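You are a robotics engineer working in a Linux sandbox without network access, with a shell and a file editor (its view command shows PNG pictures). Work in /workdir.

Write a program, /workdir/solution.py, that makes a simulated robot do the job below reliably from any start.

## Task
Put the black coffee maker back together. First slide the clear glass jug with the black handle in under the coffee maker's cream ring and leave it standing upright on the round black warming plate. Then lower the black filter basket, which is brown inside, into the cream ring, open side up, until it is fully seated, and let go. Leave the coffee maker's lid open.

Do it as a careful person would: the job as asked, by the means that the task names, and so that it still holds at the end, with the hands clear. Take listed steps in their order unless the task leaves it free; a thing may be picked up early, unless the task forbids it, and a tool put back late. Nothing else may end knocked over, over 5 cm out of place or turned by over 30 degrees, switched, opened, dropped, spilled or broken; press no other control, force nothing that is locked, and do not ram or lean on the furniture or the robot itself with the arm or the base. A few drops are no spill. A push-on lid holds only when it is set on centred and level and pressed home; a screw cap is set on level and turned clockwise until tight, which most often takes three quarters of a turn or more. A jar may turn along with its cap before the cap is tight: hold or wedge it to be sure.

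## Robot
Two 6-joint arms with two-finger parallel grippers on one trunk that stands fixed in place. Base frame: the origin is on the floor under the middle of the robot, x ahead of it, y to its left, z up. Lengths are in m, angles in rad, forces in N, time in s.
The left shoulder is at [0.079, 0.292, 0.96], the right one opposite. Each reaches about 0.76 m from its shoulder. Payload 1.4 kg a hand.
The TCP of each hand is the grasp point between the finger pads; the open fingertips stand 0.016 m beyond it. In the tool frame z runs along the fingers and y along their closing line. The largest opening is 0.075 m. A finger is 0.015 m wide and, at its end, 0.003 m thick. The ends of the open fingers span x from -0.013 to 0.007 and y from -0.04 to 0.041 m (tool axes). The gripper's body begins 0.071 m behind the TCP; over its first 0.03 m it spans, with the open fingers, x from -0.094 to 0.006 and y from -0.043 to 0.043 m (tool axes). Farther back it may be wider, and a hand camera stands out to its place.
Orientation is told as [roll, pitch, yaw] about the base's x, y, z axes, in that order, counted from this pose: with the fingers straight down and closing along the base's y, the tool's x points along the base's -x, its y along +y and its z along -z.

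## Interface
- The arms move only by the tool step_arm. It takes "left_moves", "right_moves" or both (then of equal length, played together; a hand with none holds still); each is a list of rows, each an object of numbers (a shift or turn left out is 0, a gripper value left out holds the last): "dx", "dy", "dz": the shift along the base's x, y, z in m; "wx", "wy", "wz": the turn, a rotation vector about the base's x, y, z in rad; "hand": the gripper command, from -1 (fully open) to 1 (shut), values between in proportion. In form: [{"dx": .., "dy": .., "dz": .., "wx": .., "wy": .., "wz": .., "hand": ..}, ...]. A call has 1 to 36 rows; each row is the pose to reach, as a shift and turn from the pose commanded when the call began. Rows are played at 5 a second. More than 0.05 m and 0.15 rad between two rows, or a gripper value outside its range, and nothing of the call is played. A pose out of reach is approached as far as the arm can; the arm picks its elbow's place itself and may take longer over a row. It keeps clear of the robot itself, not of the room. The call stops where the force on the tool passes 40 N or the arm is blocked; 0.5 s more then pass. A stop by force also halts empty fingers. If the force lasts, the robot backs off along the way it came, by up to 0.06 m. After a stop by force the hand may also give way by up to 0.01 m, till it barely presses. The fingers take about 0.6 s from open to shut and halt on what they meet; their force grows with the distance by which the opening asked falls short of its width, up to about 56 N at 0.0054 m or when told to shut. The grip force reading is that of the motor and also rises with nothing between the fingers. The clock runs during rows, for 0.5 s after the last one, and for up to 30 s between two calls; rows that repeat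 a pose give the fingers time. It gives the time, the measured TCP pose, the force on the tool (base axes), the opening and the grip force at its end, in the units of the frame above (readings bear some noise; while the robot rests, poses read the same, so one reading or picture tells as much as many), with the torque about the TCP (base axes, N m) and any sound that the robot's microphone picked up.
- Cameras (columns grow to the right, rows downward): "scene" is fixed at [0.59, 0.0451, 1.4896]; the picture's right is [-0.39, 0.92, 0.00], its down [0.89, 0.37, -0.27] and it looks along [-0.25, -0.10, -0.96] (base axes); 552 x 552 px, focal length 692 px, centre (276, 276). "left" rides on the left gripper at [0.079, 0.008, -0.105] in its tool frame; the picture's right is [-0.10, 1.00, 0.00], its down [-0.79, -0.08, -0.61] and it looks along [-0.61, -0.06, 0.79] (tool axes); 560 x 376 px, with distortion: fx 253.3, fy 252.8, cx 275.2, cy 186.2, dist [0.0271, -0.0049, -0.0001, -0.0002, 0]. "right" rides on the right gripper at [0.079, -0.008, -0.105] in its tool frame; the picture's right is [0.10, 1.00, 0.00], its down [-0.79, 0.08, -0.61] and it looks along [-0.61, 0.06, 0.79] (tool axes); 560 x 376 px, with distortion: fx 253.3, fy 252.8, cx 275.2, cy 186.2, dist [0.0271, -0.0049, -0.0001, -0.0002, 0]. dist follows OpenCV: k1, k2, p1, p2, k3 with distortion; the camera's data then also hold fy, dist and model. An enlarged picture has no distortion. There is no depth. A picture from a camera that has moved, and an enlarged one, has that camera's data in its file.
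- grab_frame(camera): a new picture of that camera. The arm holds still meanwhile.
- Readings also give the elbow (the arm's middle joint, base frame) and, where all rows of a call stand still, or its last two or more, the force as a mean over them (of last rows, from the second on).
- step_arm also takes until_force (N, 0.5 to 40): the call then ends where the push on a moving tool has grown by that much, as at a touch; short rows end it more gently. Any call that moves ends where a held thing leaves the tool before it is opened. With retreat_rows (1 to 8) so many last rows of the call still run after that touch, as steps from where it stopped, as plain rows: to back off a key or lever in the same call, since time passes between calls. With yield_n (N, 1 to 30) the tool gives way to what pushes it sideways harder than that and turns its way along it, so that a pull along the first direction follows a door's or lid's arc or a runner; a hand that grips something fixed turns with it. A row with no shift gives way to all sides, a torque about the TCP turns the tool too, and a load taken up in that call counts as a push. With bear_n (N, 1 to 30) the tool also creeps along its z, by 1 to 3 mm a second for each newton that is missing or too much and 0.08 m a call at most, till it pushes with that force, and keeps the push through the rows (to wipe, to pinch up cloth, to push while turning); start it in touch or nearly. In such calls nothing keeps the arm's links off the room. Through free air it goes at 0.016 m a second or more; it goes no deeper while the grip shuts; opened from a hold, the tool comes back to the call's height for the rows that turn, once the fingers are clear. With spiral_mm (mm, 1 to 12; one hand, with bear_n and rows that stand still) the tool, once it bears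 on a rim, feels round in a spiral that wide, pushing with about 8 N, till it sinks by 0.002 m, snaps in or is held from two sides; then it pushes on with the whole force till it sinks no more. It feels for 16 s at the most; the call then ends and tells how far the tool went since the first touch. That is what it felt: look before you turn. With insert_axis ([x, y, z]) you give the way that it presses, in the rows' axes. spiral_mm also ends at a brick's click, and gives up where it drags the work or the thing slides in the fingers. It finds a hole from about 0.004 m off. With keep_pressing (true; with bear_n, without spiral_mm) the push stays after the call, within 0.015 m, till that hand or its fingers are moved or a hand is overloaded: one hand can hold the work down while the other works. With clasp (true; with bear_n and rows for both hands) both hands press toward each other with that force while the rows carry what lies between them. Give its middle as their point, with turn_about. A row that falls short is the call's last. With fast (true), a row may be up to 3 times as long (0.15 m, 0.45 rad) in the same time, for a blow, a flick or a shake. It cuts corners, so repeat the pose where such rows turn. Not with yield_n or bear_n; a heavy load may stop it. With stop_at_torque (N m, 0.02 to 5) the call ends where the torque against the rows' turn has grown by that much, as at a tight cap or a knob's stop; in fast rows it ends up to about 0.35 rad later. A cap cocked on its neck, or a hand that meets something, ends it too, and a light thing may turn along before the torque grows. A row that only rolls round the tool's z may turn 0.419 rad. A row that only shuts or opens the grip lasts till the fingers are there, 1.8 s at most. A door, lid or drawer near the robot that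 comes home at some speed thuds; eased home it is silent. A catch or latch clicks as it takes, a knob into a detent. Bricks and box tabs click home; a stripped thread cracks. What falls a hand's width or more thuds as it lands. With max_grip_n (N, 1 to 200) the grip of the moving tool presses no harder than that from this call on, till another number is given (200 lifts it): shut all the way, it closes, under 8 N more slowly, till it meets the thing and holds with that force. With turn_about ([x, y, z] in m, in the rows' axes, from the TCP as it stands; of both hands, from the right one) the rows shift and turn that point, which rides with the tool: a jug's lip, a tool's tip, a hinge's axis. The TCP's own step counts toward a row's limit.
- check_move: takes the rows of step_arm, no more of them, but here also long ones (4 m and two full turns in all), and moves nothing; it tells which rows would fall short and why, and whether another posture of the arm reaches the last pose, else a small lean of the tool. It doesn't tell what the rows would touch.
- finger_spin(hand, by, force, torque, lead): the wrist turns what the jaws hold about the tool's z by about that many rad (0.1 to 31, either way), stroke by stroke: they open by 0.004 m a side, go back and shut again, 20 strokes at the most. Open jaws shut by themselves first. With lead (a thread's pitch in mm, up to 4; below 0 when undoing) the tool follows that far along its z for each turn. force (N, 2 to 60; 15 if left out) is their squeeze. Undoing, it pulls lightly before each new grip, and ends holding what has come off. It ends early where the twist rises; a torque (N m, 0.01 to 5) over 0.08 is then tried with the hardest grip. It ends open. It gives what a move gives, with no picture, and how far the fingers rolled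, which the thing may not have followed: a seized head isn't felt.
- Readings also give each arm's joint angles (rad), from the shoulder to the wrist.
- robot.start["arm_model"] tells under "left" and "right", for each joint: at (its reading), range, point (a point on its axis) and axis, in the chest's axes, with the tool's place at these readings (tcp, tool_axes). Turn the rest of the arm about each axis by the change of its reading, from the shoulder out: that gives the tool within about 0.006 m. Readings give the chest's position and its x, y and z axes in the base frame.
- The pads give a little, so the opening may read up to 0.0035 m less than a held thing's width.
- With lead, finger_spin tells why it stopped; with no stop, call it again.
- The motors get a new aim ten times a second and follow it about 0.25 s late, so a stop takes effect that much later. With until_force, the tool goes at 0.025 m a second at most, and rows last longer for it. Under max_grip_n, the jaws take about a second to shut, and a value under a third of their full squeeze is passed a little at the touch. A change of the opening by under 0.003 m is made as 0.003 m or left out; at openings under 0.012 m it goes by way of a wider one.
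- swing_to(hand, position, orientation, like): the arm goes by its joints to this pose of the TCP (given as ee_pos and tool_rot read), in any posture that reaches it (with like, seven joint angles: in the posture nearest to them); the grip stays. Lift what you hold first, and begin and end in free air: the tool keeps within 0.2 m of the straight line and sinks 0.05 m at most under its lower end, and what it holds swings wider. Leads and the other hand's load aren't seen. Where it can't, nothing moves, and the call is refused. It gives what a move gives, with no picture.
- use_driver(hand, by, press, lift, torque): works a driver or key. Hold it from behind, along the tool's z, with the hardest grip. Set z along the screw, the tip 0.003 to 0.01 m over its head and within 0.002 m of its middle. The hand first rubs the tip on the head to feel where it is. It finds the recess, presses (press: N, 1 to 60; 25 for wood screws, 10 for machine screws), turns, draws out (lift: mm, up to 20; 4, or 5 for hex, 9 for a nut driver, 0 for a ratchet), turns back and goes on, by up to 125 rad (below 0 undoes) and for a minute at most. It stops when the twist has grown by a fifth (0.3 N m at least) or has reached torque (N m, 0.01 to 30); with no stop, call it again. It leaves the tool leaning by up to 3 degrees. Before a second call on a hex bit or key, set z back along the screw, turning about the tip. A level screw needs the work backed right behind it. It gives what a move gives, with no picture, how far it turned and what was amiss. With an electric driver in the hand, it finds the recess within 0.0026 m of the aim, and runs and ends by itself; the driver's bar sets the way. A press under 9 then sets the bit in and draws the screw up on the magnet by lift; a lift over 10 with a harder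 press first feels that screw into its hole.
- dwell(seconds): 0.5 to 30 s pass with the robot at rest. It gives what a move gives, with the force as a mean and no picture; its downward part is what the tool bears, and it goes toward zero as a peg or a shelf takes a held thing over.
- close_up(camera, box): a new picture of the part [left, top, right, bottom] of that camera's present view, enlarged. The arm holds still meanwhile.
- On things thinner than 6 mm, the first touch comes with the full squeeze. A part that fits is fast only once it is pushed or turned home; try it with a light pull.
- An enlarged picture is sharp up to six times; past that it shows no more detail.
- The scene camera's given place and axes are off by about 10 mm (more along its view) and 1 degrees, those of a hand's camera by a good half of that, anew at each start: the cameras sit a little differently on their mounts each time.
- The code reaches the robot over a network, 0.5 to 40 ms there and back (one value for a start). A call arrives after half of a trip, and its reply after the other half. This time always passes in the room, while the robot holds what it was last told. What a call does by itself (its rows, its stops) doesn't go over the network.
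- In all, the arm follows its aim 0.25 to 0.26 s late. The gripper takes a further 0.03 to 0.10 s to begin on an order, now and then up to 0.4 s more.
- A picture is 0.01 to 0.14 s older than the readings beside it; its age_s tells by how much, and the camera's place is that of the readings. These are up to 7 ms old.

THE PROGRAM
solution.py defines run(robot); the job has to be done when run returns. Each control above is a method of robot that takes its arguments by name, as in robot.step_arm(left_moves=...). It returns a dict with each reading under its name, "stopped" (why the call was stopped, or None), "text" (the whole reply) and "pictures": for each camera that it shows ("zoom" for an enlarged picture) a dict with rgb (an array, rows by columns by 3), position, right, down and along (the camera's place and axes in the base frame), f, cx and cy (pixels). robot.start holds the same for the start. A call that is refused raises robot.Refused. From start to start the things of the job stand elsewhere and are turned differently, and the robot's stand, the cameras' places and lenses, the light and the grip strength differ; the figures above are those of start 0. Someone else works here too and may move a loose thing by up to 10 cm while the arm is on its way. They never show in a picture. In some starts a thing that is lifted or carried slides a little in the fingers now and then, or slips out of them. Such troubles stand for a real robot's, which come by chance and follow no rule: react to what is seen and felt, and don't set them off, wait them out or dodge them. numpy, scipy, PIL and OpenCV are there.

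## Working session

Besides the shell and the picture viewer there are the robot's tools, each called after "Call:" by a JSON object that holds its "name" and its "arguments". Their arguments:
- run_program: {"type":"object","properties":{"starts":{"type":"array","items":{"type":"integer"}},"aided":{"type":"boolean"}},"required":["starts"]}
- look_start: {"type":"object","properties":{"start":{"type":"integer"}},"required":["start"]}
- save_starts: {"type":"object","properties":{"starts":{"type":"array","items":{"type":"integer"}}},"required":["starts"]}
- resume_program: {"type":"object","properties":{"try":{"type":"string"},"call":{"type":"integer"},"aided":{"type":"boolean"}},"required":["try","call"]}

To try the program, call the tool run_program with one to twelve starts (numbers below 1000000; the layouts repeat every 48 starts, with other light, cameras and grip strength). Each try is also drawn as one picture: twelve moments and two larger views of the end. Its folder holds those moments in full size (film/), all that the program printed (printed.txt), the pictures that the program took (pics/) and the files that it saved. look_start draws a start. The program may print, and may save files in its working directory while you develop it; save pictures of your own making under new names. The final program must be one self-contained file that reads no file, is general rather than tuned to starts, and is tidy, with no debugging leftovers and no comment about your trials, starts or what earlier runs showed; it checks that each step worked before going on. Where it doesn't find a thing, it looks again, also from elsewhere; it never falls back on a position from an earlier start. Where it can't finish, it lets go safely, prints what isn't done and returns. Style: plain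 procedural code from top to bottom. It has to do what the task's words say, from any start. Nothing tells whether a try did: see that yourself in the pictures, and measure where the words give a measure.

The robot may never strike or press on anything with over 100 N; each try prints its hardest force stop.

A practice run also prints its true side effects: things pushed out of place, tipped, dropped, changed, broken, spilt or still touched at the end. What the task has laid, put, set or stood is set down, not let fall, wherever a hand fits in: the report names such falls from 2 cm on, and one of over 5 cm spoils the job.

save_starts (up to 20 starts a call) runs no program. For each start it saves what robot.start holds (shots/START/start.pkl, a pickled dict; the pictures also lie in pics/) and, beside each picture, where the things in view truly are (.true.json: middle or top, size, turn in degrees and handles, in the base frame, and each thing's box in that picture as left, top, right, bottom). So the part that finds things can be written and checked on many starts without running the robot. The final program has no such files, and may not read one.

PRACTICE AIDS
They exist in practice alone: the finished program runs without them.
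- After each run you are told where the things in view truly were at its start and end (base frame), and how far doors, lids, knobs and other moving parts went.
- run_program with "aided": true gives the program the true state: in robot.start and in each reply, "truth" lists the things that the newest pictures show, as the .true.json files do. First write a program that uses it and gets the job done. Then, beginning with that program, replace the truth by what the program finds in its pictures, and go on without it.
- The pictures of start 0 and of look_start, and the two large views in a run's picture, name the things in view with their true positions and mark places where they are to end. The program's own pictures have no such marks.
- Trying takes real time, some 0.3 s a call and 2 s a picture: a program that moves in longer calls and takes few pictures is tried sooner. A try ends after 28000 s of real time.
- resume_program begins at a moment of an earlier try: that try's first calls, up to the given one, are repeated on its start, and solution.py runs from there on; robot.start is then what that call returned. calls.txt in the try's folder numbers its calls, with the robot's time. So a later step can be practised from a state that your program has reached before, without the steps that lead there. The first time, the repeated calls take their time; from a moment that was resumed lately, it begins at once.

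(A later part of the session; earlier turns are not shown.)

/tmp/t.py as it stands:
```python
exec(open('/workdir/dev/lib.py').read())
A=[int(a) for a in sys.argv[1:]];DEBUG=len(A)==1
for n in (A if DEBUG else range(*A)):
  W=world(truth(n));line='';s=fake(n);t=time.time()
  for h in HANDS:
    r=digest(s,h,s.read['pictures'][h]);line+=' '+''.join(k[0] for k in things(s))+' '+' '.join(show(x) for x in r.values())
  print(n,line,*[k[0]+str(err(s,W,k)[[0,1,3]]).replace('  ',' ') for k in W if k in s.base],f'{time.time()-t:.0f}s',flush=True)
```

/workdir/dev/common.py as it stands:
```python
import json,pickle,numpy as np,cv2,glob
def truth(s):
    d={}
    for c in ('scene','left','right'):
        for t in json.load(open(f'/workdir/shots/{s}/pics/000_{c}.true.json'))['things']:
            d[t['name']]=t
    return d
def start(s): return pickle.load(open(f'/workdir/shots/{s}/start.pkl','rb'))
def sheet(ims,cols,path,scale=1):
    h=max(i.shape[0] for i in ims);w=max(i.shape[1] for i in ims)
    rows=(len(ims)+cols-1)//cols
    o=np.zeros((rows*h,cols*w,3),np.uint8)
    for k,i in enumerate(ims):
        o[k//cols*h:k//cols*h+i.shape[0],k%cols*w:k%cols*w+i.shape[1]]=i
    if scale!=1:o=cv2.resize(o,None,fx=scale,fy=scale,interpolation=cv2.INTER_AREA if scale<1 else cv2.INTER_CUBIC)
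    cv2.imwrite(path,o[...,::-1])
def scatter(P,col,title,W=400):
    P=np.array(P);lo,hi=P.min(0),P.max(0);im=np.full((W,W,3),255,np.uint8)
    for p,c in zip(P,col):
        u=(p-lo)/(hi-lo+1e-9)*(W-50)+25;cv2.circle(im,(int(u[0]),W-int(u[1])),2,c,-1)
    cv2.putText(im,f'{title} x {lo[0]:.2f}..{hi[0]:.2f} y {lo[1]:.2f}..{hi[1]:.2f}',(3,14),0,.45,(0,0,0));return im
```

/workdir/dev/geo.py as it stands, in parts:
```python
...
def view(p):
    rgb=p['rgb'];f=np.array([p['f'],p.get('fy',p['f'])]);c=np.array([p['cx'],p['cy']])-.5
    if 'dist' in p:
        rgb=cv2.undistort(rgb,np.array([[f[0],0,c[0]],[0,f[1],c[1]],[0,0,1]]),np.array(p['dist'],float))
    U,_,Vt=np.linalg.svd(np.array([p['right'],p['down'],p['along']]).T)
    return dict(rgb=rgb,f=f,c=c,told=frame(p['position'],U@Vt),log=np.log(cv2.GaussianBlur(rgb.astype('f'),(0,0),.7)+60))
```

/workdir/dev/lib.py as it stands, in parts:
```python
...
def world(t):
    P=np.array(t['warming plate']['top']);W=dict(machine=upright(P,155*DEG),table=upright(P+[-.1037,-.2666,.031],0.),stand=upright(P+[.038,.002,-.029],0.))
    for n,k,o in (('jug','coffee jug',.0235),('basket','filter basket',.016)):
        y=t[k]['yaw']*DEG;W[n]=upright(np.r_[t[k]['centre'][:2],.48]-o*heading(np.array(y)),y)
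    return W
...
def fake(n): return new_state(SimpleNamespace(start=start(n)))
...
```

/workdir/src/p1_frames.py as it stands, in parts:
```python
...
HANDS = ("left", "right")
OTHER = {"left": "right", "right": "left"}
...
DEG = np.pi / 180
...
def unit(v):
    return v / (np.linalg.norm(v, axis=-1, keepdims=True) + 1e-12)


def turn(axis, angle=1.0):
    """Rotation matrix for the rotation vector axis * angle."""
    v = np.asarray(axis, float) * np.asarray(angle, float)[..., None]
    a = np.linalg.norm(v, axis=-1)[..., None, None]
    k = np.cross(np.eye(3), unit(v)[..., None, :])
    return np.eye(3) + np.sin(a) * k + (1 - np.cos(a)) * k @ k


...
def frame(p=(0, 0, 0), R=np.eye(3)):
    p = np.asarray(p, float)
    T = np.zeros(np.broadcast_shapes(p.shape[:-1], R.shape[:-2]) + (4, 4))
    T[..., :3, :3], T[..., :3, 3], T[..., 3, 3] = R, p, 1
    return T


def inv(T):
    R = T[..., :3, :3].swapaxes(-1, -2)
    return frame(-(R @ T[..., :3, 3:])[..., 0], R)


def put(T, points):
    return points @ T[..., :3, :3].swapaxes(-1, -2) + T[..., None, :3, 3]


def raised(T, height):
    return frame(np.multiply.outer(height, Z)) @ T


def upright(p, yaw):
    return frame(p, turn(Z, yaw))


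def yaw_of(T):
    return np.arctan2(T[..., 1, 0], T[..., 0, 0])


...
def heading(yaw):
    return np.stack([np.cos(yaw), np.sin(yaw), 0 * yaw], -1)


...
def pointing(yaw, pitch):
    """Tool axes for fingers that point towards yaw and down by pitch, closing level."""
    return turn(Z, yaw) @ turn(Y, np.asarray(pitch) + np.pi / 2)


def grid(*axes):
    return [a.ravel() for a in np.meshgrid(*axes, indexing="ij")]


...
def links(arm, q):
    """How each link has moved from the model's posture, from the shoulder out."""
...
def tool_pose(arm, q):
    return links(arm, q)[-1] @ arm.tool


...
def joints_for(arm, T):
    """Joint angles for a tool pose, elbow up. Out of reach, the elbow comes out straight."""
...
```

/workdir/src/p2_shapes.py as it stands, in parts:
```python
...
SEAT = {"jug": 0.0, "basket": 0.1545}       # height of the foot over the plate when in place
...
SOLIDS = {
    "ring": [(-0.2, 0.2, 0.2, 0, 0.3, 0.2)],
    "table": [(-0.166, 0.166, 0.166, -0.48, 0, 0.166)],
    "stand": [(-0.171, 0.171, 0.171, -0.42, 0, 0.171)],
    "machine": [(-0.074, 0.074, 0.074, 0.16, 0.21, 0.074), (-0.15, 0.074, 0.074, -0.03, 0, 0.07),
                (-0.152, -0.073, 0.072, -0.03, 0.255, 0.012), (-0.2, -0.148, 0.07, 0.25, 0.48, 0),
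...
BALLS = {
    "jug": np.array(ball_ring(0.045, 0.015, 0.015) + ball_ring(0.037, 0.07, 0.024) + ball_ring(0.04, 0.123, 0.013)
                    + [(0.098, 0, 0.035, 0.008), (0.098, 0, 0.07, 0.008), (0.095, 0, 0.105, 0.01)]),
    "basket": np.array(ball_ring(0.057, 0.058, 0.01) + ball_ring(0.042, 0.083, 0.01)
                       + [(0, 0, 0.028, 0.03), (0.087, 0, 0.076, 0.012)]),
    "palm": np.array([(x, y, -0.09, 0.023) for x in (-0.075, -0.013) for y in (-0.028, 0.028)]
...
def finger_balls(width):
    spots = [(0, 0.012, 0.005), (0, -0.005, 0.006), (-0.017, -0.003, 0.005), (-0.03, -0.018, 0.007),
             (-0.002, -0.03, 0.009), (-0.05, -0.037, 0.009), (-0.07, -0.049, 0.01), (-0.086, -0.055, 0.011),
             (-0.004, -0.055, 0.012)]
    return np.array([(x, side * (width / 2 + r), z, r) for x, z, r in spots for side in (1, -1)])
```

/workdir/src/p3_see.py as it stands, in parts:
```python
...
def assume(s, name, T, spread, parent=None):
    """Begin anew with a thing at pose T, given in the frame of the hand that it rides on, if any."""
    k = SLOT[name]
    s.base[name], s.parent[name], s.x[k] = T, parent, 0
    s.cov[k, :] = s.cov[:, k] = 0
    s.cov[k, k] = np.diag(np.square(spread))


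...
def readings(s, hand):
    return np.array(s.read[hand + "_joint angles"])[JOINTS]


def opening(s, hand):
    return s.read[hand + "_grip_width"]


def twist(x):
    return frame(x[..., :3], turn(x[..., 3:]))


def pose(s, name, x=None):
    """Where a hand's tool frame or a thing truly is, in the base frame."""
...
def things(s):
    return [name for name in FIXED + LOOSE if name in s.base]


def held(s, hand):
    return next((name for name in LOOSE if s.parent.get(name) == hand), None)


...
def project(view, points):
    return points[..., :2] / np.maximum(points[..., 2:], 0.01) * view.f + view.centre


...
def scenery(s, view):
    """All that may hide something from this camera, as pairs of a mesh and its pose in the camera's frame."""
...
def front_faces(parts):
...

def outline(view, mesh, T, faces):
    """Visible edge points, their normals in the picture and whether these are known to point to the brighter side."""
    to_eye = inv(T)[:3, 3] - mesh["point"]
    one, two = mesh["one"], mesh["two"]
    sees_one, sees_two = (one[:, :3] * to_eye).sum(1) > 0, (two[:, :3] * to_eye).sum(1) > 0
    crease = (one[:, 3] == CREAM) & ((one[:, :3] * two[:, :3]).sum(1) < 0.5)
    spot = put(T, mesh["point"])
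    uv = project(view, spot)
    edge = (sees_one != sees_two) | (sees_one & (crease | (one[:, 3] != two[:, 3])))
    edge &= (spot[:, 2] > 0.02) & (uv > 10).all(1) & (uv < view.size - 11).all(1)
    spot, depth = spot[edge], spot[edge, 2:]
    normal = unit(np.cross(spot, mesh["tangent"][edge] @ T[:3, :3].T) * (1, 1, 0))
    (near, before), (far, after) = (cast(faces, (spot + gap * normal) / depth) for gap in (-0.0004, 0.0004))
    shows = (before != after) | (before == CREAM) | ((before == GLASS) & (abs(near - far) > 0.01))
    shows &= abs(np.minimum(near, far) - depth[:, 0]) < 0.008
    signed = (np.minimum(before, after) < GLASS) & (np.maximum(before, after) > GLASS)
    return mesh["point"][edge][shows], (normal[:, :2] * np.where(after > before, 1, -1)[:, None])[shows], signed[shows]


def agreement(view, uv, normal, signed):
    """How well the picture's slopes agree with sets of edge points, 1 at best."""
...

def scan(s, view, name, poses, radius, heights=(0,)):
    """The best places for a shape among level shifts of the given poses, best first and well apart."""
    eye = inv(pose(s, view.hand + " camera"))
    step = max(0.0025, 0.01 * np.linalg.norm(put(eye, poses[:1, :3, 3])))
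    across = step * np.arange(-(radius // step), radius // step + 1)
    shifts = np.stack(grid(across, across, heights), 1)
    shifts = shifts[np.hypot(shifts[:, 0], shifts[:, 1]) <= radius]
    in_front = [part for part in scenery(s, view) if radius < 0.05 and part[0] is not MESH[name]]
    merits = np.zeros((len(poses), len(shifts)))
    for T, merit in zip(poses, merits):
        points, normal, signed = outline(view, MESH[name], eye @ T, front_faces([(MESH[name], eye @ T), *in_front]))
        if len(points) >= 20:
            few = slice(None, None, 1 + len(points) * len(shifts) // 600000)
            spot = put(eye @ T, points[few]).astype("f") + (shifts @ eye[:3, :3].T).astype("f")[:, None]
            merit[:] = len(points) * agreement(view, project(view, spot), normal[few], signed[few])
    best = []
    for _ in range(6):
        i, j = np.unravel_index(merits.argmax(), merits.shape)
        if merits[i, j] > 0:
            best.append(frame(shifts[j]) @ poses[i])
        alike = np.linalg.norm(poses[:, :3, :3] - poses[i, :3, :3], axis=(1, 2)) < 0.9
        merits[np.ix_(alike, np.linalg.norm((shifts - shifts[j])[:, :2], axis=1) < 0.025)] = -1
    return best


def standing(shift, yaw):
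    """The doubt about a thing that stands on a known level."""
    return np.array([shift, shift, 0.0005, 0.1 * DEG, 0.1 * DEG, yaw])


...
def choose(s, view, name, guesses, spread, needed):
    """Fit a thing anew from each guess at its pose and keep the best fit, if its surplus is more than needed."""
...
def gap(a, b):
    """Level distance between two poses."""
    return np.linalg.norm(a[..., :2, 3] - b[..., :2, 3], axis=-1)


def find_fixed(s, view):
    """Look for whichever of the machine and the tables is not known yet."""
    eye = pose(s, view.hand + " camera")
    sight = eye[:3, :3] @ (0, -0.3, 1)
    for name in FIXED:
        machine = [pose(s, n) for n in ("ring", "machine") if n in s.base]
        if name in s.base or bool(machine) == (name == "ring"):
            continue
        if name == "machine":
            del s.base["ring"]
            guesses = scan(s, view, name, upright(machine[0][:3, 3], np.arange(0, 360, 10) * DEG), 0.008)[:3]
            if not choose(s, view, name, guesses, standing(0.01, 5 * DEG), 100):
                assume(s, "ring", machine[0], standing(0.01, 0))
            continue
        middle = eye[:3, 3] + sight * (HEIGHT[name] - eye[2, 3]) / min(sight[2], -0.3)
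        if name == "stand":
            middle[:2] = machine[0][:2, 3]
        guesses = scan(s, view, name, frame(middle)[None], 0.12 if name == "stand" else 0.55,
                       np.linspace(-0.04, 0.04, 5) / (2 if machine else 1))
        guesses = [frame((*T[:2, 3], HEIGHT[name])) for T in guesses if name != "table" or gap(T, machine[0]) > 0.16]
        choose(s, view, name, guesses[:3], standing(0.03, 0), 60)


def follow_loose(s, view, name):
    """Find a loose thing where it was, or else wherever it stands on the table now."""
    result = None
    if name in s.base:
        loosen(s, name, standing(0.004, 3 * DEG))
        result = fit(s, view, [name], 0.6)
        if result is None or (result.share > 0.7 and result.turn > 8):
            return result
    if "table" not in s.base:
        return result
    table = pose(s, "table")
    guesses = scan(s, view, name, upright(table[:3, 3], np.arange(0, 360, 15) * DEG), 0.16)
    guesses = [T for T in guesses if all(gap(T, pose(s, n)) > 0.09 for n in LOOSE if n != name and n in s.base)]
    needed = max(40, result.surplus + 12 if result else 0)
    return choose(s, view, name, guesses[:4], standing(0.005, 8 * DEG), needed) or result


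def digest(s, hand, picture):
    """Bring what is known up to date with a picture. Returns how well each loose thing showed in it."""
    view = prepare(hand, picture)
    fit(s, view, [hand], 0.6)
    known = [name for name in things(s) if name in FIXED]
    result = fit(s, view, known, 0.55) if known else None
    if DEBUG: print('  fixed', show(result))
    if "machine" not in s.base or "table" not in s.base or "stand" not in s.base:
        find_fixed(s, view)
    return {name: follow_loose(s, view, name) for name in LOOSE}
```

```bash
cd /workdir; python - <<'E'
s=open('src/p3_see.py').read()
a=s.index('def scan(');b=s.index('def standing(')
s=s[:a]+'''def scan(s, view, name, poses, radius, heights=(0,), taken=()):
    """The best places for a shape among level shifts of the given poses, best first and well apart.
    taken lists pairs of a pose and the distance that the shape must keep from it."""
    eye = inv(pose(s, view.hand + " camera"))
    step = max(0.0025, 0.012 * np.linalg.norm(put(eye, poses[:1, :3, 3])))
    across = step * np.arange(-(radius // step), radius // step + 1)
    shifts = np.stack(grid(across, across, heights), 1)
    shifts = shifts[np.hypot(shifts[:, 0], shifts[:, 1]) <= radius]
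    for T, distance in taken:
        shifts = shifts[gap(frame(shifts) @ poses[0], T) > distance]
    near = radius < 0.05
    in_front = [part for part in scenery(s, view) if near and part[0] is not MESH[name]]
    merits = np.zeros((len(poses), len(shifts)))
    for T, merit in zip(eye @ poses, merits):
        faces = front_faces([(MESH[name], T), *in_front])
        points, normal, signed = outline(view, MESH[name], T, faces, 10 if near else -500)
        few = slice(None, None, 1 if near else 1 + len(points) // 130)
        for k in range(0, len(shifts) if len(points) >= 20 else 0, 4000):
            spot = put(T, points[few]).astype("f") + (shifts[k:k + 4000] @ eye[:3, :3].T).astype("f")[:, None]
            merit[k:k + 4000] = len(points) * agreement(view, project(view, spot), normal[few], signed[few])
    best = []
    while len(best) < 3 and merits.max(initial=0) > 0:
        i, j = np.unravel_index(merits.argmax(), merits.shape)
        best.append(frame(shifts[j]) @ poses[i])
        alike = np.linalg.norm(poses[:, :3, :3] - poses[i, :3, :3], axis=(1, 2)) < (0.7 if near else 3)
        merits[np.ix_(alike, np.linalg.norm((shifts - shifts[j])[:, :2], axis=1) < 0.03)] = 0
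    return best


def turned_guesses(s, view, name, T):
    """The likeliest turns of a thing that stands about at T."""
    return scan(s, view, name, upright(T[:3, 3], np.arange(0, 360, 10) * DEG), 0.008)


'''+s[b:]
s=s.replace('def outline(view, mesh, T, faces):','def outline(view, mesh, T, faces, border=10):').replace("(uv > 10).all(1) & (uv < view.size - 11).all(1)","(uv > border).all(1) & (uv < view.size - 1 - border).all(1)")
s=s.replace('''            guesses = scan(s, view, name, upright(machine[0][:3, 3], np.arange(0, 360, 10) * DEG), 0.008)[:3]
            if not choose(s, view, name, guesses, standing(0.01, 5 * DEG), 100):''','''            if not choose(s, view, name, turned_guesses(s, view, name, machine[0]), standing(0.01, 5 * DEG), 100):''')
s=s.replace('''np.linspace(-0.04, 0.04, 5) / (2 if machine else 1))
        guesses = [frame((*T[:2, 3], HEIGHT[name])) for T in guesses if name != "table" or gap(T, machine[0]) > 0.16]
        choose(s, view, name, guesses[:3], standing(0.03, 0), 60)''','''np.linspace(-0.04, 0.04, 5) / (2 if machine else 1),
                       [(machine[0], 0.2)] if name == "table" else [])
        choose(s, view, name, [frame((*T[:2, 3], HEIGHT[name])) for T in guesses], standing(0.03, 0), 60)''')
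a=s.index('    table = pose(s, "table")\n    guesses');b=s.index('def digest')
s=s[:a]+'''    taken = [(pose(s, n), 0.1) for n in LOOSE if n != name and n in s.base]
    places = scan(s, view, name, upright(pose(s, "table")[:3, 3], np.arange(0, 360, 30) * DEG), 0.16, taken=taken)
    needed = max(40, result.surplus + 10 if result else 0)
    result = choose(s, view, name, places, standing(0.005, 10 * DEG), needed) or result
    if result and result.share > 0.6:
        guesses = turned_guesses(s, view, name, pose(s, name))
        result = choose(s, view, name, guesses, standing(0.003, 5 * DEG), result.surplus + 6) or result
    return result


'''+s[b:]
open('src/p3_see.py','w').write(s)
E
export OMP_NUM_THREADS=1; python /tmp/t.py 0 18 > /tmp/a & python /tmp/t.py 18 36 > /tmp/b; wait; cat /tmp/a /tmp/b
```

```text
0  tsmbj 0.79/121/5 0.74/162/52 tsmbj 0.81/127/16 0.76/141/7 m[ 6 -11 -4] t[-13 -4  0] s[ 4 -13  0] j[-16 -1 -4] b[-9 -7 -4] 5s
1  tsmb 0.80/129/7 - tsmbj 0.83/128/12 0.74/125/-4 m[-3 -1 -1] t[-6 1 0] s[-4 -1 0] j[ -6  2 128] b[-4 0 -1] 5s
2  tsmbj 0.86/158/16 0.83/201/52 tsmbj 0.90/165/18 0.81/167/18 m[-7 14 3] t[8 8 0] s[-8 16 0] j[12 8 4] b[4 4 3] 5s
3  tsmbj 0.86/158/12 0.85/198/55 tsmbj 0.87/160/15 0.80/174/48 m[ 1 -11  2] t[-9 -7 0] s[ 0 -12  0] j[-17 -8 -2] b[-8 -4 -2] 5s
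4  tsmbj 0.86/158/16 0.81/189/54 tsmbj 0.89/166/16 0.58/48/-9 m[-5 -2 0] t[-4 -1 0] s[-5 -1 0] j[-5 -1 0] b[-5 -1 0] 5s
5  tsmbj 0.89/166/11 0.76/150/21 tsmbj 0.86/150/14 0.72/119/14 m[-7 22 6] t[20 13 0] s[-8 26 0] j[25 8 7] b[12 17 6] 5s
6  tsmbj 0.85/154/16 0.77/176/49 tsmbj 0.90/166/15 0.81/173/19 m[-8 4 0] t[-6 4 0] s[-9 5 0] j[-5 6 0] b[-7 3 1] 5s
7  tsmbj 0.74/102/-9 0.67/113/46 tsmbj 0.90/162/16 0.82/178/19 m[-5 -8 -2] t[-15 -3  0] s[ -5 -10  0] j[-20 -6 -2] b[-12 -2 -2] 5s
8  tsmbj 0.84/148/16 0.78/171/55 tsmbj 0.84/131/16 0.79/162/42 m[ 3 0 -2] t[-6 4 0] s[ 3 -1 0] j[-11  4 -2] b[-3 4 -2] 4s
9  tsmbj 0.89/170/16 0.75/158/53 tsmbj 0.89/166/14 0.83/201/47 m[-4 -2 -1] t[-10  1  0] s[-5 -3 0] j[-14  1 -2] b[-9 3 -1] 5s
10  tsmb 0.69/85/16 - tsmbj 0.96/52/0 0.83/183/3 m[-20 -2  2] t[-4 -6 0] s[-18 -1  0] j[ 0 -1 41] b[-9 -5 5] 5s
11  tsmbj 0.97/137/16 0.79/124/5 tsmbj 0.86/85/8 0.79/171/-3 m[-1 -3 3] t[-1 -3 0] s[-3 -3 0] j[  0  -2 -177] b[ 1 -1 0] 6s
12  tsmbj 0.85/153/12 0.82/210/56 tsmbj 0.93/183/16 0.66/94/-2 m[-8 2 -1] t[-24  9  0] s[-9 0 0] j[-28  4 -6] b[-21 12 -3] 5s
13  tsmbj 0.85/151/16 0.72/114/50 tsmbj 0.87/154/15 0.75/143/28 m[5 9 1] t[-4 13 0] s[4 8 0] j[-8 14 -2] b[-1 13 -2] 5s
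14  tsmbj 0.90/180/16 0.75/131/13 tsmbj 0.84/107/14 0.79/171/35 m[2 1 0] t[2 1 0] s[1 2 0] j[3 3 1] b[3 2 0] 5s
15  tsmbj 0.86/160/16 0.76/164/41 tsmbj 0.90/160/15 0.85/202/45 m[ 5 0 -1] t[-1 3 0] s[4 0 0] j[-2 3 -1] b[ 1 2 -1] 5s
16  tsmbj 0.83/148/16 0.81/165/54 tsmbj 0.90/170/16 0.84/213/31 m[5 2 1] t[11 0 0] s[5 3 0] j[12 2 1] b[9 0 1] 4s
17  tsmbj 0.92/116/16 0.81/169/12 tsmbj 0.93/141/14 0.86/204/26 m[-15 -4 -9] t[-16 -3  0] s[-15 -4  0] j[-18  0  0] b[-15 -3 -1] 5s
18  tsmbj 0.93/159/12 0.74/131/1 tsmbj 0.79/112/13 0.77/140/-9 m[-9 14 4] t[9 8 0] s[-10 17  0] j[ 13  7 106] b[ 4 10 5] 5s
19  tsmbj 0.87/156/16 0.89/248/48 tsmbj 0.90/155/14 0.81/183/23 m[ 6 -10 -1] t[-1 -8 0] s[ 5 -11  0] j[-3 -7 -2] b[ 1 -8 -1] 4s
20  tsmbj 0.81/134/12 0.71/133/32 tsmbj 0.91/156/15 0.83/176/13 m[12 4 1] t[16 3 0] s[10 6 0] j[17 1 1] b[14 3 1] 5s
21  tsmbj 0.85/153/12 0.73/123/15 tsmbj 0.88/163/13 0.87/210/45 m[ 2 -6 -3] t[-10  0  0] s[ 2 -7 0] j[-14 -2 -2] b[-7 0 -3] 5s
22  tsmb 0.86/158/15 - tsmbj 0.93/172/14 0.86/77/0 m[13 7 2] t[23 3 0] s[12 8 0] j[25 1 41] b[20 4 2] 5s
23  tsmbj 0.86/158/16 0.79/154/53 tsmbj 0.87/128/14 0.84/209/46 m[ 6 -5 -1] t[ 3 -3 0] s[ 6 -5 0] j[ 0 -4 -1] b[ 4 -3 -1] 5s
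24  tsmbj 0.81/114/0 0.82/190/49 tsmbj 0.93/180/16 0.78/155/-3 m[-15 -13 -3] t[-27 -7  0] s[-15 -15  0] j[-31 -12 -86] b[-24 -3 -3] 7s
25  tsmb 0.83/143/12 - tsmb 0.82/137/18 - m[-17 -7 -3] t[-29 -1  0] s[-17 -8  0] b[-24  0  2] 5s
26  sm - - tsmbj 0.87/158/16 0.84/122/-1 m[-7 8 2] t[11 3 0] s[-6 10 0] j[16 0 93] b[7 4 4] 6s
27  tsmbj 0.91/131/12 0.79/201/52 tsmbj 0.66/67/4 0.75/137/-5 m[16 -9 -2] t[ 6 -5 0] s[13 -9 0] j[ 3 -4 -2] b[ 2 -7 -3] 6s
28  tsmbj 0.89/150/16 0.81/174/53 tsmbj 0.86/141/15 0.80/180/50 m[-8 6 2] t[4 1 0] s[-9 7 0] j[9 4 3] b[0 2 2] 5s
29  tsmbj 0.88/154/-0 0.77/143/-1 tsmbj 0.85/146/14 0.85/129/0 m[17 4 2] t[25 1 0] s[17 5 0] j[ 22 -1 -22] b[21 3 2] 6s
30  tsmbj 0.90/175/16 0.89/256/52 tsmbj 0.74/49/-1 0.85/228/42 m[9 7 1] t[12 5 0] s[8 8 0] j[14 8 0] b[15 11 -1] 5s
31  sm - - sm - - m[10 -3 -1] s[10 -2 0] 4s
32  tsmb 0.85/153/9 - tsmbj 0.90/166/16 0.89/227/52 m[ 6 -3 0] t[ 8 -3 0] s[ 5 -2 0] j[ 8 -2 1] b[ 7 -3 0] 6s
33  sm - - tsmj - 0.65/86/17 m[ 2 1 -1] t[0 3 0] s[2 1 0] j[-3 6 -1] 5s
34  tsmbj 0.86/158/16 0.85/170/54 tsmbj 0.82/136/16 0.66/90/-12 m[ 3 -3 15] t[ 6 -4 0] s[ 2 -3 0] j[ 5 -2 -19] b[ 5 -3 0] 6s
35  tsmbj 0.86/160/16 0.82/204/54 tsmbj 0.90/171/16 0.84/188/41 m[ -4 -19 -2] t[-15 -14  0] s[ -4 -21  0] j[-19 -16 -2] b[-11 -15 -3] 5s
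```

```bash
cd /workdir; python - <<'E'
s=open('src/p2_shapes.py').read()
s=s.replace('''    "ring": [(-0.2, 0.2, 0.2, 0, 0.3, 0.2)],''','''    "ring": [(-0.08, 0.08, 0.08, 0, 0.3, 0.08)],''')
open('src/p2_shapes.py','w').write(s)
E
cat > src/p4_plan.py <<'E'


# ---------------------------------------------------------------- reach and clearance

def distance(name, points):
    """From points in a thing's frame to its solids."""
    x0, x1, y, z0, z1, r = np.array(SOLIDS[name], "f").T
    points = points.astype("f")[..., None]
    dx = abs(points[..., 0, :] - (x0 + x1) / 2) - (x1 - x0) / 2 + r
    dy = abs(points[..., 1, :]) - y + r
    dz = abs(points[..., 2, :] - (z0 + z1) / 2) - (z1 - z0) / 2
    flat = np.sqrt(dx.clip(0) ** 2 + dy.clip(0) ** 2) + np.maximum(dx, dy).clip(None, 0) - r
    return (np.sqrt(flat.clip(0) ** 2 + dz.clip(0) ** 2) + np.maximum(flat, dz).clip(None, 0)).min(-1)


def obstacles(s, *without):
    return {name: pose(s, name) for name in things(s) if name not in without and not s.parent[name]}


def clearance(around, centres, radii):
    gaps = [(distance(name, put(inv(T), centres)) - radii).min(-1) for name, T in around.items()]
    return np.min([np.ones(centres.shape[:-2]), *gaps], 0)


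def leeway(around, centres, radii):
    """How far balls are inside the space taken to be free: near the shoulders, and from there to the tables."""
    flat = centres[..., :2]
    inside = [0.4 - np.linalg.norm(flat - (0.08, y), axis=-1) for y in (-0.29, 0.29)]
    for end in (T[:2, 3] for name, T in around.items() if name in ("table", "machine", "ring")):
        nearest = (flat @ end / (end @ end)).clip(0, 1)[..., None] * end
        inside.append(0.25 - np.linalg.norm(flat - nearest, axis=-1))
    return (np.max(inside, 0) - radii).min(-1)


def arm_balls(arm, moved):
    elbow, cuff, motor, wrist = (put(moved[i], p[None]) for i, p in
                                 ((1, arm.point[2]), (2, arm.point[3]), (3, arm.point[4]), (3, arm.wrist)))
    forearm = elbow + np.array([[0.2], [0.4], [0.6], [0.8]]) * (cuff - elbow)
    return np.concatenate([forearm, cuff, wrist, cuff + motor - wrist], -2), np.array([0.03] * 4 + [0.043, 0.044, 0.049])


def hand_balls(width):
    return np.r_[finger_balls(width), BALLS["palm"]]


def moved_balls(T, balls):
    return np.c_[put(T, balls[:, :3]), balls[:, 3]]


def occupied(s, hand, q):
    """Balls that cover an arm and its hand at the given joint readings."""
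    moved = links(s.arm[hand], q + s.x[SLOT[hand]])
    return np.r_[np.c_[arm_balls(s.arm[hand], moved)], moved_balls(moved[-1] @ s.arm[hand].tool, hand_balls(0.075))]


def joints(s, hand, T):
    """The joint readings at which the tool truly is at T."""
    return joints_for(s.arm[hand], T @ inv(twist(s.x[SLOT[hand + " play"]]))) - s.x[SLOT[hand]]


def margins(s, hand, T, around, balls, other=None):
    """For a stack of tool poses, what is left (in metres or the like) to the joints' ends, to the robot's
    body, to the things around and to the unknown room. other: balls of the other arm to stay away from."""
    arm, q = s.arm[hand], joints(s, hand, T)
    left = np.ones((len(T), 4))
    left[:, 0] = np.min([0.16 * (q - arm.range[:, 0]).min(1), 0.16 * (arm.range[:, 1] - q).min(1),
                         0.08 * (q[:, 2] - 0.33), 0.16 * (2.65 - q[:, 2])], 0)
    k = left[:, 0] > 0
    limb, sizes = arm_balls(arm, links(arm, q[k]))
    centres, radii = np.concatenate([limb, put(T[k], balls[:, :3])], 1), np.r_[sizes, balls[:, 3]]
    left[k, 1] = 2 * ((distance("body", centres) - radii).min(1) - 0.038)
    left[k, 2] = clearance(around, centres, radii)
    left[k, 3] = 0.02 + leeway(around, centres, radii)
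    if other is not None:
        apart = np.linalg.norm(centres[:, :, None] - other[:, :3], axis=-1) - radii[:, None] - other[:, 3]
        left[k, 1] = np.minimum(left[k, 1], apart.min((1, 2)) - 0.04)
    return left


def penalty(left):
    return ((0.03 - left).clip(0) / 0.02) ** 2


def strain(left):
    """The cost of having these margins; infinite where one is too small."""
    return np.where(left.min(-1) > 0.005, penalty(left).sum(-1), np.inf)


def route(s, hand, goal):
    """Tool poses of a clear way from where the hand is to the goal, or None. What it holds stays upright."""
    name, here = held(s, hand), pose(s, hand)
    t = np.linspace(0, 1, 25)[:, None]
    way = tool_pose(s.arm[hand], (1 - t) * joints_for(s.arm[hand], here) + t * joints_for(s.arm[hand], goal))
    way[:, :3, 3] = (1 - t) * here[:3, 3] + t * goal[:3, 3]
    balls = hand_balls(opening(s, hand))
    if name:
        grip = inv(here) @ pose(s, name)
        balls = np.r_[balls, moved_balls(grip, BALLS[name])]
        up = (way @ grip)[:, :3, 2]
        way[:, :3, :3] = turn(np.cross(up, unit((1 - t) * up[0] + t * up[-1]))) @ way[:, :3, :3]
    around, other = obstacles(s), occupied(s, OTHER[hand], readings(s, OTHER[hand]))
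    bulge = 3 * t * (1 - t) * np.c_[1 - t, t]
    best, spread = np.zeros((1, 2, 3)), 0.11
    for _ in range(6):
        tries = np.r_[best, best[s.random.integers(len(best), size=40)] + s.random.normal(0, spread, (40, 2, 3))]
        ways = frame(bulge @ tries) @ way
        left = margins(s, hand, ways.reshape(-1, 4, 4), around, balls, other).reshape(len(ways), len(t), 4)
        length = np.linalg.norm(np.diff(ways[..., :3, 3], axis=1), axis=-1).sum(1)
        order = np.argsort(penalty(left).sum((1, 2)) + 25 * length)
        best, spread = tries[order[:4]], 0.65 * spread
    left = left[order[0]]
    return ways[order[0]] if (left > np.minimum(0.008, np.minimum(left[0], left[-1]) - 0.002)).all() else None


def lookouts(s, hand, target, keep_off, azimuths):
    """Tool poses from which the hand's camera has a good view of the target, best first."""
    azimuth, pitch, far = grid(azimuths, np.arange(40, 91, 10) * DEG, np.arange(0.26, 0.55, 0.04))
    R = pointing(azimuth, pitch)
    mount = s.base[hand + " camera"]
    sight = R @ mount[:3, :3] @ unit(np.array([0, -0.33, 1]))
    T = frame(target - far[:, None] * sight - R @ mount[:3, 3], R)
    left = margins(s, hand, T, obstacles(s), hand_balls(0.075), keep_off) - (0, 0, 0.03, 0)
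    along = ((target - keep_off[:, :3]) @ sight.T).clip(0.05, far)
    aside = np.linalg.norm(target - along[..., None] * sight - keep_off[:, None, :3], axis=-1) - keep_off[:, 3:]
    cost = strain(left) + 10 * far + 30 * (0.08 - aside.min(0)).clip(0) + 2 * abs(pitch - 65 * DEG)
    return T[np.argsort(cost)[:np.isfinite(cost).sum()]]


# ---------------------------------------------------------------- choosing grasps and places

def wall_grasps(azimuths, radius, height, lean, cost):
    """Pinches of a round wall from above; the hand slants along the wall."""
    return [(frame(radius * heading(a) + height * Z, turn(heading(a - np.pi / 2), lean) @ pointing(a + side, p * DEG)),
             0.055 * Z, cost + (0.4 if p < 55 else 0))
            for a in np.array(azimuths) * DEG for side in (-np.pi / 2, np.pi / 2) for p in (48, 62, 76)]


def make_grasps():
    """Rows of the tool's pose in the thing's frame, the shift from there that frees the fingers, and a cost."""
    jug = [(frame((0.092, 0, 0.085), pointing(np.pi, p * DEG)), away, 0.0)
           for p in (20, 25, 30) for away in (0.06 * Z, 0.04 * X + 0.015 * Z)]
    jug += [(frame((0.091, 0, z), pointing(np.pi, p * DEG)), 0.055 * Z, 0.0)
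            for p, z in ((40, 0.09), (52, 0.095), (64, 0.099))]
    jug += wall_grasps((60, 90, 120, 150, 210, 240, 270, 300), 0.052, 0.122, 12 * DEG, 1.0)
    basket = wall_grasps(range(60, 301, 30), 0.05, 0.083, 0.0, 0.0)
    return {name: [np.array(column) for column in zip(*rows)] for name, rows in (("jug", jug), ("basket", basket))}


GRASPS = make_grasps()
GAPE = 0.044        # opening of the fingers on their way to a grasp and from it
HOVER = 0.011       # the jug's foot over the plate while it slides in
LIFT = 0.03


def tool_costs(s, hand, name, tools):
    """Cost of passing through sets of tool poses (..., steps, 4, 4), the thing itself left aside."""
    flat = tools.reshape(-1, *tools.shape[-3:])
    cost, around = np.zeros(len(flat)), obstacles(s, name)
    for step in range(flat.shape[1]):
        k = np.isfinite(cost)
        cost[k] += strain(margins(s, hand, flat[k, step], around, hand_balls(GAPE))) / flat.shape[1]
    return cost.reshape(tools.shape[:-3])


def load_costs(s, name, poses, *without):
    balls = BALLS[name]
    return strain(clearance(obstacles(s, name, *without), put(poses, balls[:, :3]), balls[:, 3])[..., None])


def table_costs(s, hand, name, spots, grasps, away):
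    """Cost of taking a thing from each spot, or leaving it there, with each grasp."""
    tools = spots[:, None] @ grasps
    return tool_costs(s, hand, name, np.stack([tools, spots[:, None] @ frame(away) @ grasps, raised(tools, LIFT)], 2))


def table_spots(s, name):
    """Poses in which a thing could stand on the table, and the cost of each."""
    table = pose(s, "table")
    x, y, yaw = grid(*[np.arange(-2, 3) * 0.042] * 2, np.arange(0, 360, 15) * DEG)
    spots = upright(table[:3, 3] + np.c_[x, y, 0 * x], yaw)
    cost = load_costs(s, name, spots, "table", "stand") + 3 * gap(spots, pose(s, name)) + 40 * (x * x + y * y)
    k = np.isfinite(cost) & (np.hypot(x, y) < 0.1)
    return spots[k], cost[k]


def home_costs(s, hand, name, grasps):
    """The ways of a thing into the machine (its poses, step by step) and the cost of each with each grasp."""
    if name == "jug":
        side, yaw, way_in = grid((-1, 1), np.arange(30, 81, 5) * DEG, np.arange(-45, 46, 15) * DEG)
        yaw = side * yaw
        steps = np.stack([r * heading(way_in) + HOVER * Z for r in (0.16, 0.105, 0.05, 0)] + [0 * heading(yaw)], 1)
    else:
        yaw = np.arange(-110, 111, 10) * DEG
        steps = np.multiply.outer(SEAT[name] + np.array([0.078, 0]), Z)[None]
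    ways = pose(s, "machine") @ upright(steps, yaw[:, None])
    tools = ways[:, None] @ grasps[:, None]
    tools = np.concatenate([tools, ways[:, None, -1:] @ frame(LEAVE[name]) @ grasps[:, None]], 2)
    cost = load_costs(s, name, ways[:, :-1], "machine", "stand").mean(1) + load_costs(s, name, ways[:, 0]) + 0.3 * abs(yaw)
    return ways, tool_costs(s, hand, name, tools) + cost[:, None]


LEAVE = {"jug": 0.04 * X, "basket": 0.05 * Z}       # the hand's way out after letting go in the machine


def plan(s, name):
    """The next carry of a thing: (cost, hand, grasp number, spot). Spot None means into the machine;
    otherwise it is first stood elsewhere on the table, where it can be taken better."""
    grasps, away, liking = GRASPS[name]
    take = {h: table_costs(s, h, name, pose(s, name)[None], grasps, away)[0] + liking for h in HANDS}
    home = {h: home_costs(s, h, name, grasps)[1].min(0) for h in HANDS}
    options = [((take[h] + home[h]).min(), h, (take[h] + home[h]).argmin(), None) for h in HANDS]
    if min(option[0] for option in options) > 3.5:
        spots, stand = table_spots(s, name)
        there = {h: np.full((len(spots), len(grasps)), np.inf) for h in HANDS}
        for h in HANDS:
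            k = np.isfinite(np.minimum(take[h], home[h]))
            there[h][:, k] = table_costs(s, h, name, spots, grasps[k], away[k])
        onward = 2.5 + stand + np.min([(there[h] + liking + home[h]).min(1) for h in HANDS], 0)
        for h in HANDS:
            total = take[h] + there[h] + onward[:, None]
            spot, grasp = np.unravel_index(total.argmin(), total.shape)
            options.append((total.min(), h, grasp, spots[spot]))
    return min(options, key=lambda option: option[0])
E
cat > /tmp/t3.py <<'E'
exec(open('/workdir/dev/lib.py').read())
def gname(name,g):
    T=GRASPS[name][0][g];return f'az{np.degrees(np.arctan2(T[1,3],T[0,3])):.0f} p{np.degrees(np.arcsin(-T[2,2])):.0f}'
for n in range(*map(int,sys.argv[1:])):
  W=world(truth(n));s=fake(n);t=time.time()
  for k in W: assume(s,k,W[k],standing(.001,.01))
  rel=lambda T:f'({(T[0,3]-W["table"][0,3])*100:.0f},{(T[1,3]-W["table"][1,3])*100:.0f},{yaw_of(T)/DEG:.0f})'
  line=f'{n} P{W["machine"][:2,3].round(2)}'
  for name in ('jug','basket'):
    line+=f' {name[0].upper()}{rel(pose(s,name))}'
    for i in range(3):
        c,h,g,spot=plan(s,name);line+=f' {c:.1f} {h[0]} {gname(name,g)}'
        if not np.isfinite(c):break
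        if spot is None:
            ways,cost=home_costs(s,h,name,GRASPS[name][0][g:g+1]);w=ways[cost[:,0].argmin()];l=inv(W['machine'])@w
            line+=f' =>{yaw_of(l[0])/DEG:.0f}'+(f'/{np.degrees(np.arctan2(l[0,1,3],l[0,0,3])):.0f}' if name=='jug' else '');assume(s,name,w[-1],standing(.001,.01));break
        line+=' ->'+rel(spot);assume(s,name,spot,standing(.001,.01))
  print(line,f'{time.time()-t:.0f}s',flush=True)
E
export OMP_NUM_THREADS=1; python /tmp/t3.py 0 18 > /tmp/a & python /tmp/t3.py 18 36 > /tmp/b; wait; cat /tmp/a /tmp/b
```

```text
0 P[0.56 0.17] J(-1,-9,-135) 3.2 r az0 p52 ->(0,-8,120) 0.3 l az0 p25 =>50/0 B(6,5,143) 0.5 l az60 p62 =>-0 1s
1 P[0.56 0.17] J(-1,-9,-135) 3.4 r az0 p52 ->(0,-8,135) 0.5 l az0 p30 =>45/0 B(4,7,140) 0.5 l az60 p62 =>-0 1s
2 P[0.59 0.2 ] J(-1,-8,-135) 3.1 r az0 p40 ->(0,-8,165) 0.3 l az0 p25 =>45/30 B(-6,7,-138) 0.5 l az60 p62 =>-0 1s
3 P[0.59 0.2 ] J(1,-14,42) 4.3 r az150 p60 ->(4,-8,180) 0.3 l az0 p25 =>45/30 B(-6,5,132) 0.5 l az60 p62 =>-0 1s
4 P[0.56 0.17] J(7,-7,41) 4.7 r az150 p60 ->(4,-8,165) 0.7 l az0 p25 =>50/0 B(-4,4,47) 0.5 l az90 p62 =>-0 1s
5 P[0.56 0.17] J(-7,-8,-47) 4.3 r az60 p60 ->(-4,-8,120) 0.4 l az0 p25 =>50/0 B(4,6,133) 0.5 l az60 p62 =>-0 1s
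6 P[0.56 0.1 ] J(7,-8,-119) 3.5 r az0 p64 ->(4,-8,150) 0.5 l az0 p25 =>45/-15 B(-4,8,-131) 0.5 l az-120 p62 =>-0 1s
7 P[0.56 0.17] J(5,-9,41) 4.4 r az150 p60 ->(4,-8,165) 0.5 l az0 p30 =>50/0 B(-2,7,138) 0.5 l az60 p62 =>-0 1s
8 P[0.56 0.17] J(2,-11,45) 4.3 r az60 p72 ->(0,-8,150) 0.4 l az0 p25 =>50/0 B(1,8,-135) 0.5 l az-90 p62 =>-0 1s
9 P[0.56 0.17] J(1,-14,56) 4.6 r az90 p60 ->(4,-8,90) 0.5 l az0 p25 =>50/0 B(-6,2,52) 0.5 l az90 p62 =>-0 1s
10 P[0.56 0.17] J(7,-8,30) 4.3 r az150 p72 ->(4,-8,165) 0.3 l az0 p25 =>50/0 B(1,8,-135) 0.5 l az-90 p62 =>-0 1s
11 P[0.63 0.17] J(6,-6,-48) 4.2 r az-150 p60 ->(0,-8,165) 0.2 l az0 p20 =>45/30 B(1,8,-135) 0.7 l az-120 p62 =>30 1s
12 P[0.56 0.17] J(8,-6,35) 4.6 r az150 p72 ->(4,-8,165) 0.5 l az0 p25 =>50/0 B(-4,5,133) 0.5 l az60 p62 =>-0 1s
13 P[0.56 0.17] J(-2,-13,138) 0.3 l az0 p25 =>50/0 B(1,8,-135) 0.5 l az-90 p62 =>-0 0s
14 P[0.63 0.17] J(4,-11,-142) 3.2 r az0 p64 ->(0,-8,165) 0.2 l az0 p20 =>45/30 B(1,8,-135) 0.7 l az-120 p62 =>30 1s
15 P[0.56 0.17] J(5,-10,-122) 3.2 r az0 p40 ->(4,-8,165) 0.3 l az0 p25 =>50/0 B(1,8,-135) 0.5 l az-90 p62 =>-0 1s
16 P[0.56 0.1 ] J(6,-10,51) 4.2 r az120 p72 ->(4,-8,150) 0.3 l az0 p25 =>45/-15 B(0,9,-142) 0.5 l az-90 p62 =>-0 1s
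17 P[0.63 0.17] J(-7,-8,-49) 4.2 r az60 p72 ->(-4,-8,150) 0.2 l az0 p20 =>45/30 B(1,8,-135) 0.7 l az-120 p62 =>30 1s
18 P[0.59 0.13] J(-1,-8,-135) 0.6 r az0 p30 =>50/30 B(4,6,134) 0.6 l az60 p62 =>-0 1s
19 P[0.59 0.2 ] J(7,-8,-126) 3.2 r az0 p64 ->(4,-8,165) 0.3 l az0 p25 =>45/30 B(2,8,-135) 0.5 l az-90 p62 =>-0 1s
20 P[0.59 0.2 ] J(-8,-4,-117) 3.3 r az0 p52 ->(-4,-8,120) 0.3 l az0 p25 =>45/30 B(4,7,138) 0.5 l az60 p62 =>-0 1s
21 P[0.56 0.17] J(7,-7,-134) 3.5 r az0 p30 ->(4,-8,165) 0.5 l az0 p30 =>45/0 B(0,7,136) 0.5 l az60 p62 =>-0 1s
22 P[0.52 0.13] J(-5,-7,132) 3.2 l az0 p52 ->(-4,-8,120) 0.3 l az0 p20 =>-40/-0 B(4,8,-46) 0.8 l az180 p62 =>60 1s
23 P[0.56 0.17] J(4,-10,47) 4.3 r az150 p60 ->(4,-8,165) 0.3 l az0 p25 =>50/0 B(1,8,-135) 0.5 l az-90 p62 =>-0 1s
24 P[0.52 0.13] J(10,-5,55) 4.7 r az60 p60 ->(8,0,120) 0.5 l az0 p25 =>-40/-15 B(-7,7,-43) 0.7 l az60 p76 =>-40 1s
25 P[0.59 0.2 ] J(-1,-8,-135) 3.1 r az0 p40 ->(0,-8,165) 0.3 l az0 p25 =>45/30 B(-6,7,-136) 0.5 l az60 p62 =>-0 1s
26 P[0.52 0.13] J(-5,-10,138) 3.3 l az0 p52 ->(-4,-8,120) 0.3 l az0 p20 =>-40/-0 B(2,5,137) 0.5 l az60 p62 =>-0 1s
27 P[0.59 0.2 ] J(-1,-8,-135) 1.1 r az0 p30 =>65/15 B(9,2,139) 0.9 l az60 p48 =>-0 0s
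28 P[0.56 0.17] J(2,-13,55) 4.3 r az60 p72 ->(0,-8,150) 0.4 l az0 p25 =>50/0 B(1,8,-135) 0.5 l az-90 p62 =>-0 1s
29 P[0.56 0.17] J(-8,-2,-169) 3.2 l az0 p64 ->(-8,0,90) 0.3 l az0 p25 =>50/0 B(6,6,133) 0.5 l az60 p62 =>-0 1s
30 P[0.59 0.2 ] J(6,-9,-129) 3.2 r az0 p64 ->(4,-8,165) 0.3 l az0 p25 =>45/30 B(2,8,-135) 0.5 l az-90 p62 =>-0 1s
31 P[0.56 0.17] J(-1,-9,-135) 3.5 r az0 p52 ->(4,-4,180) 0.6 l az0 p30 =>45/0 B(-5,9,-133) 0.5 l az60 p62 =>-0 1s
32 P[0.52 0.13] J(5,-11,-143) 3.5 r az0 p52 ->(4,-8,150) 0.6 l az0 p25 =>-40/-15 B(1,8,-135) 0.5 l az-90 p62 =>-0 1s
33 P[0.52 0.13] J(-3,-10,-55) 4.2 r az60 p60 ->(-4,-8,120) 0.3 l az0 p20 =>-40/-0 B(9,2,137) 0.9 l az60 p48 =>-0 1s
34 P[0.56 0.17] J(7,-8,37) 4.3 r az150 p60 ->(4,-8,165) 0.3 l az0 p25 =>50/0 B(1,8,-135) 0.5 l az-90 p62 =>-0 1s
35 P[0.56 0.1 ] J(4,-9,45) 4.4 r az150 p60 ->(4,-8,150) 0.5 l az0 p25 =>45/-15 B(1,8,-135) 0.5 l az-120 p62 =>-0 1s
```

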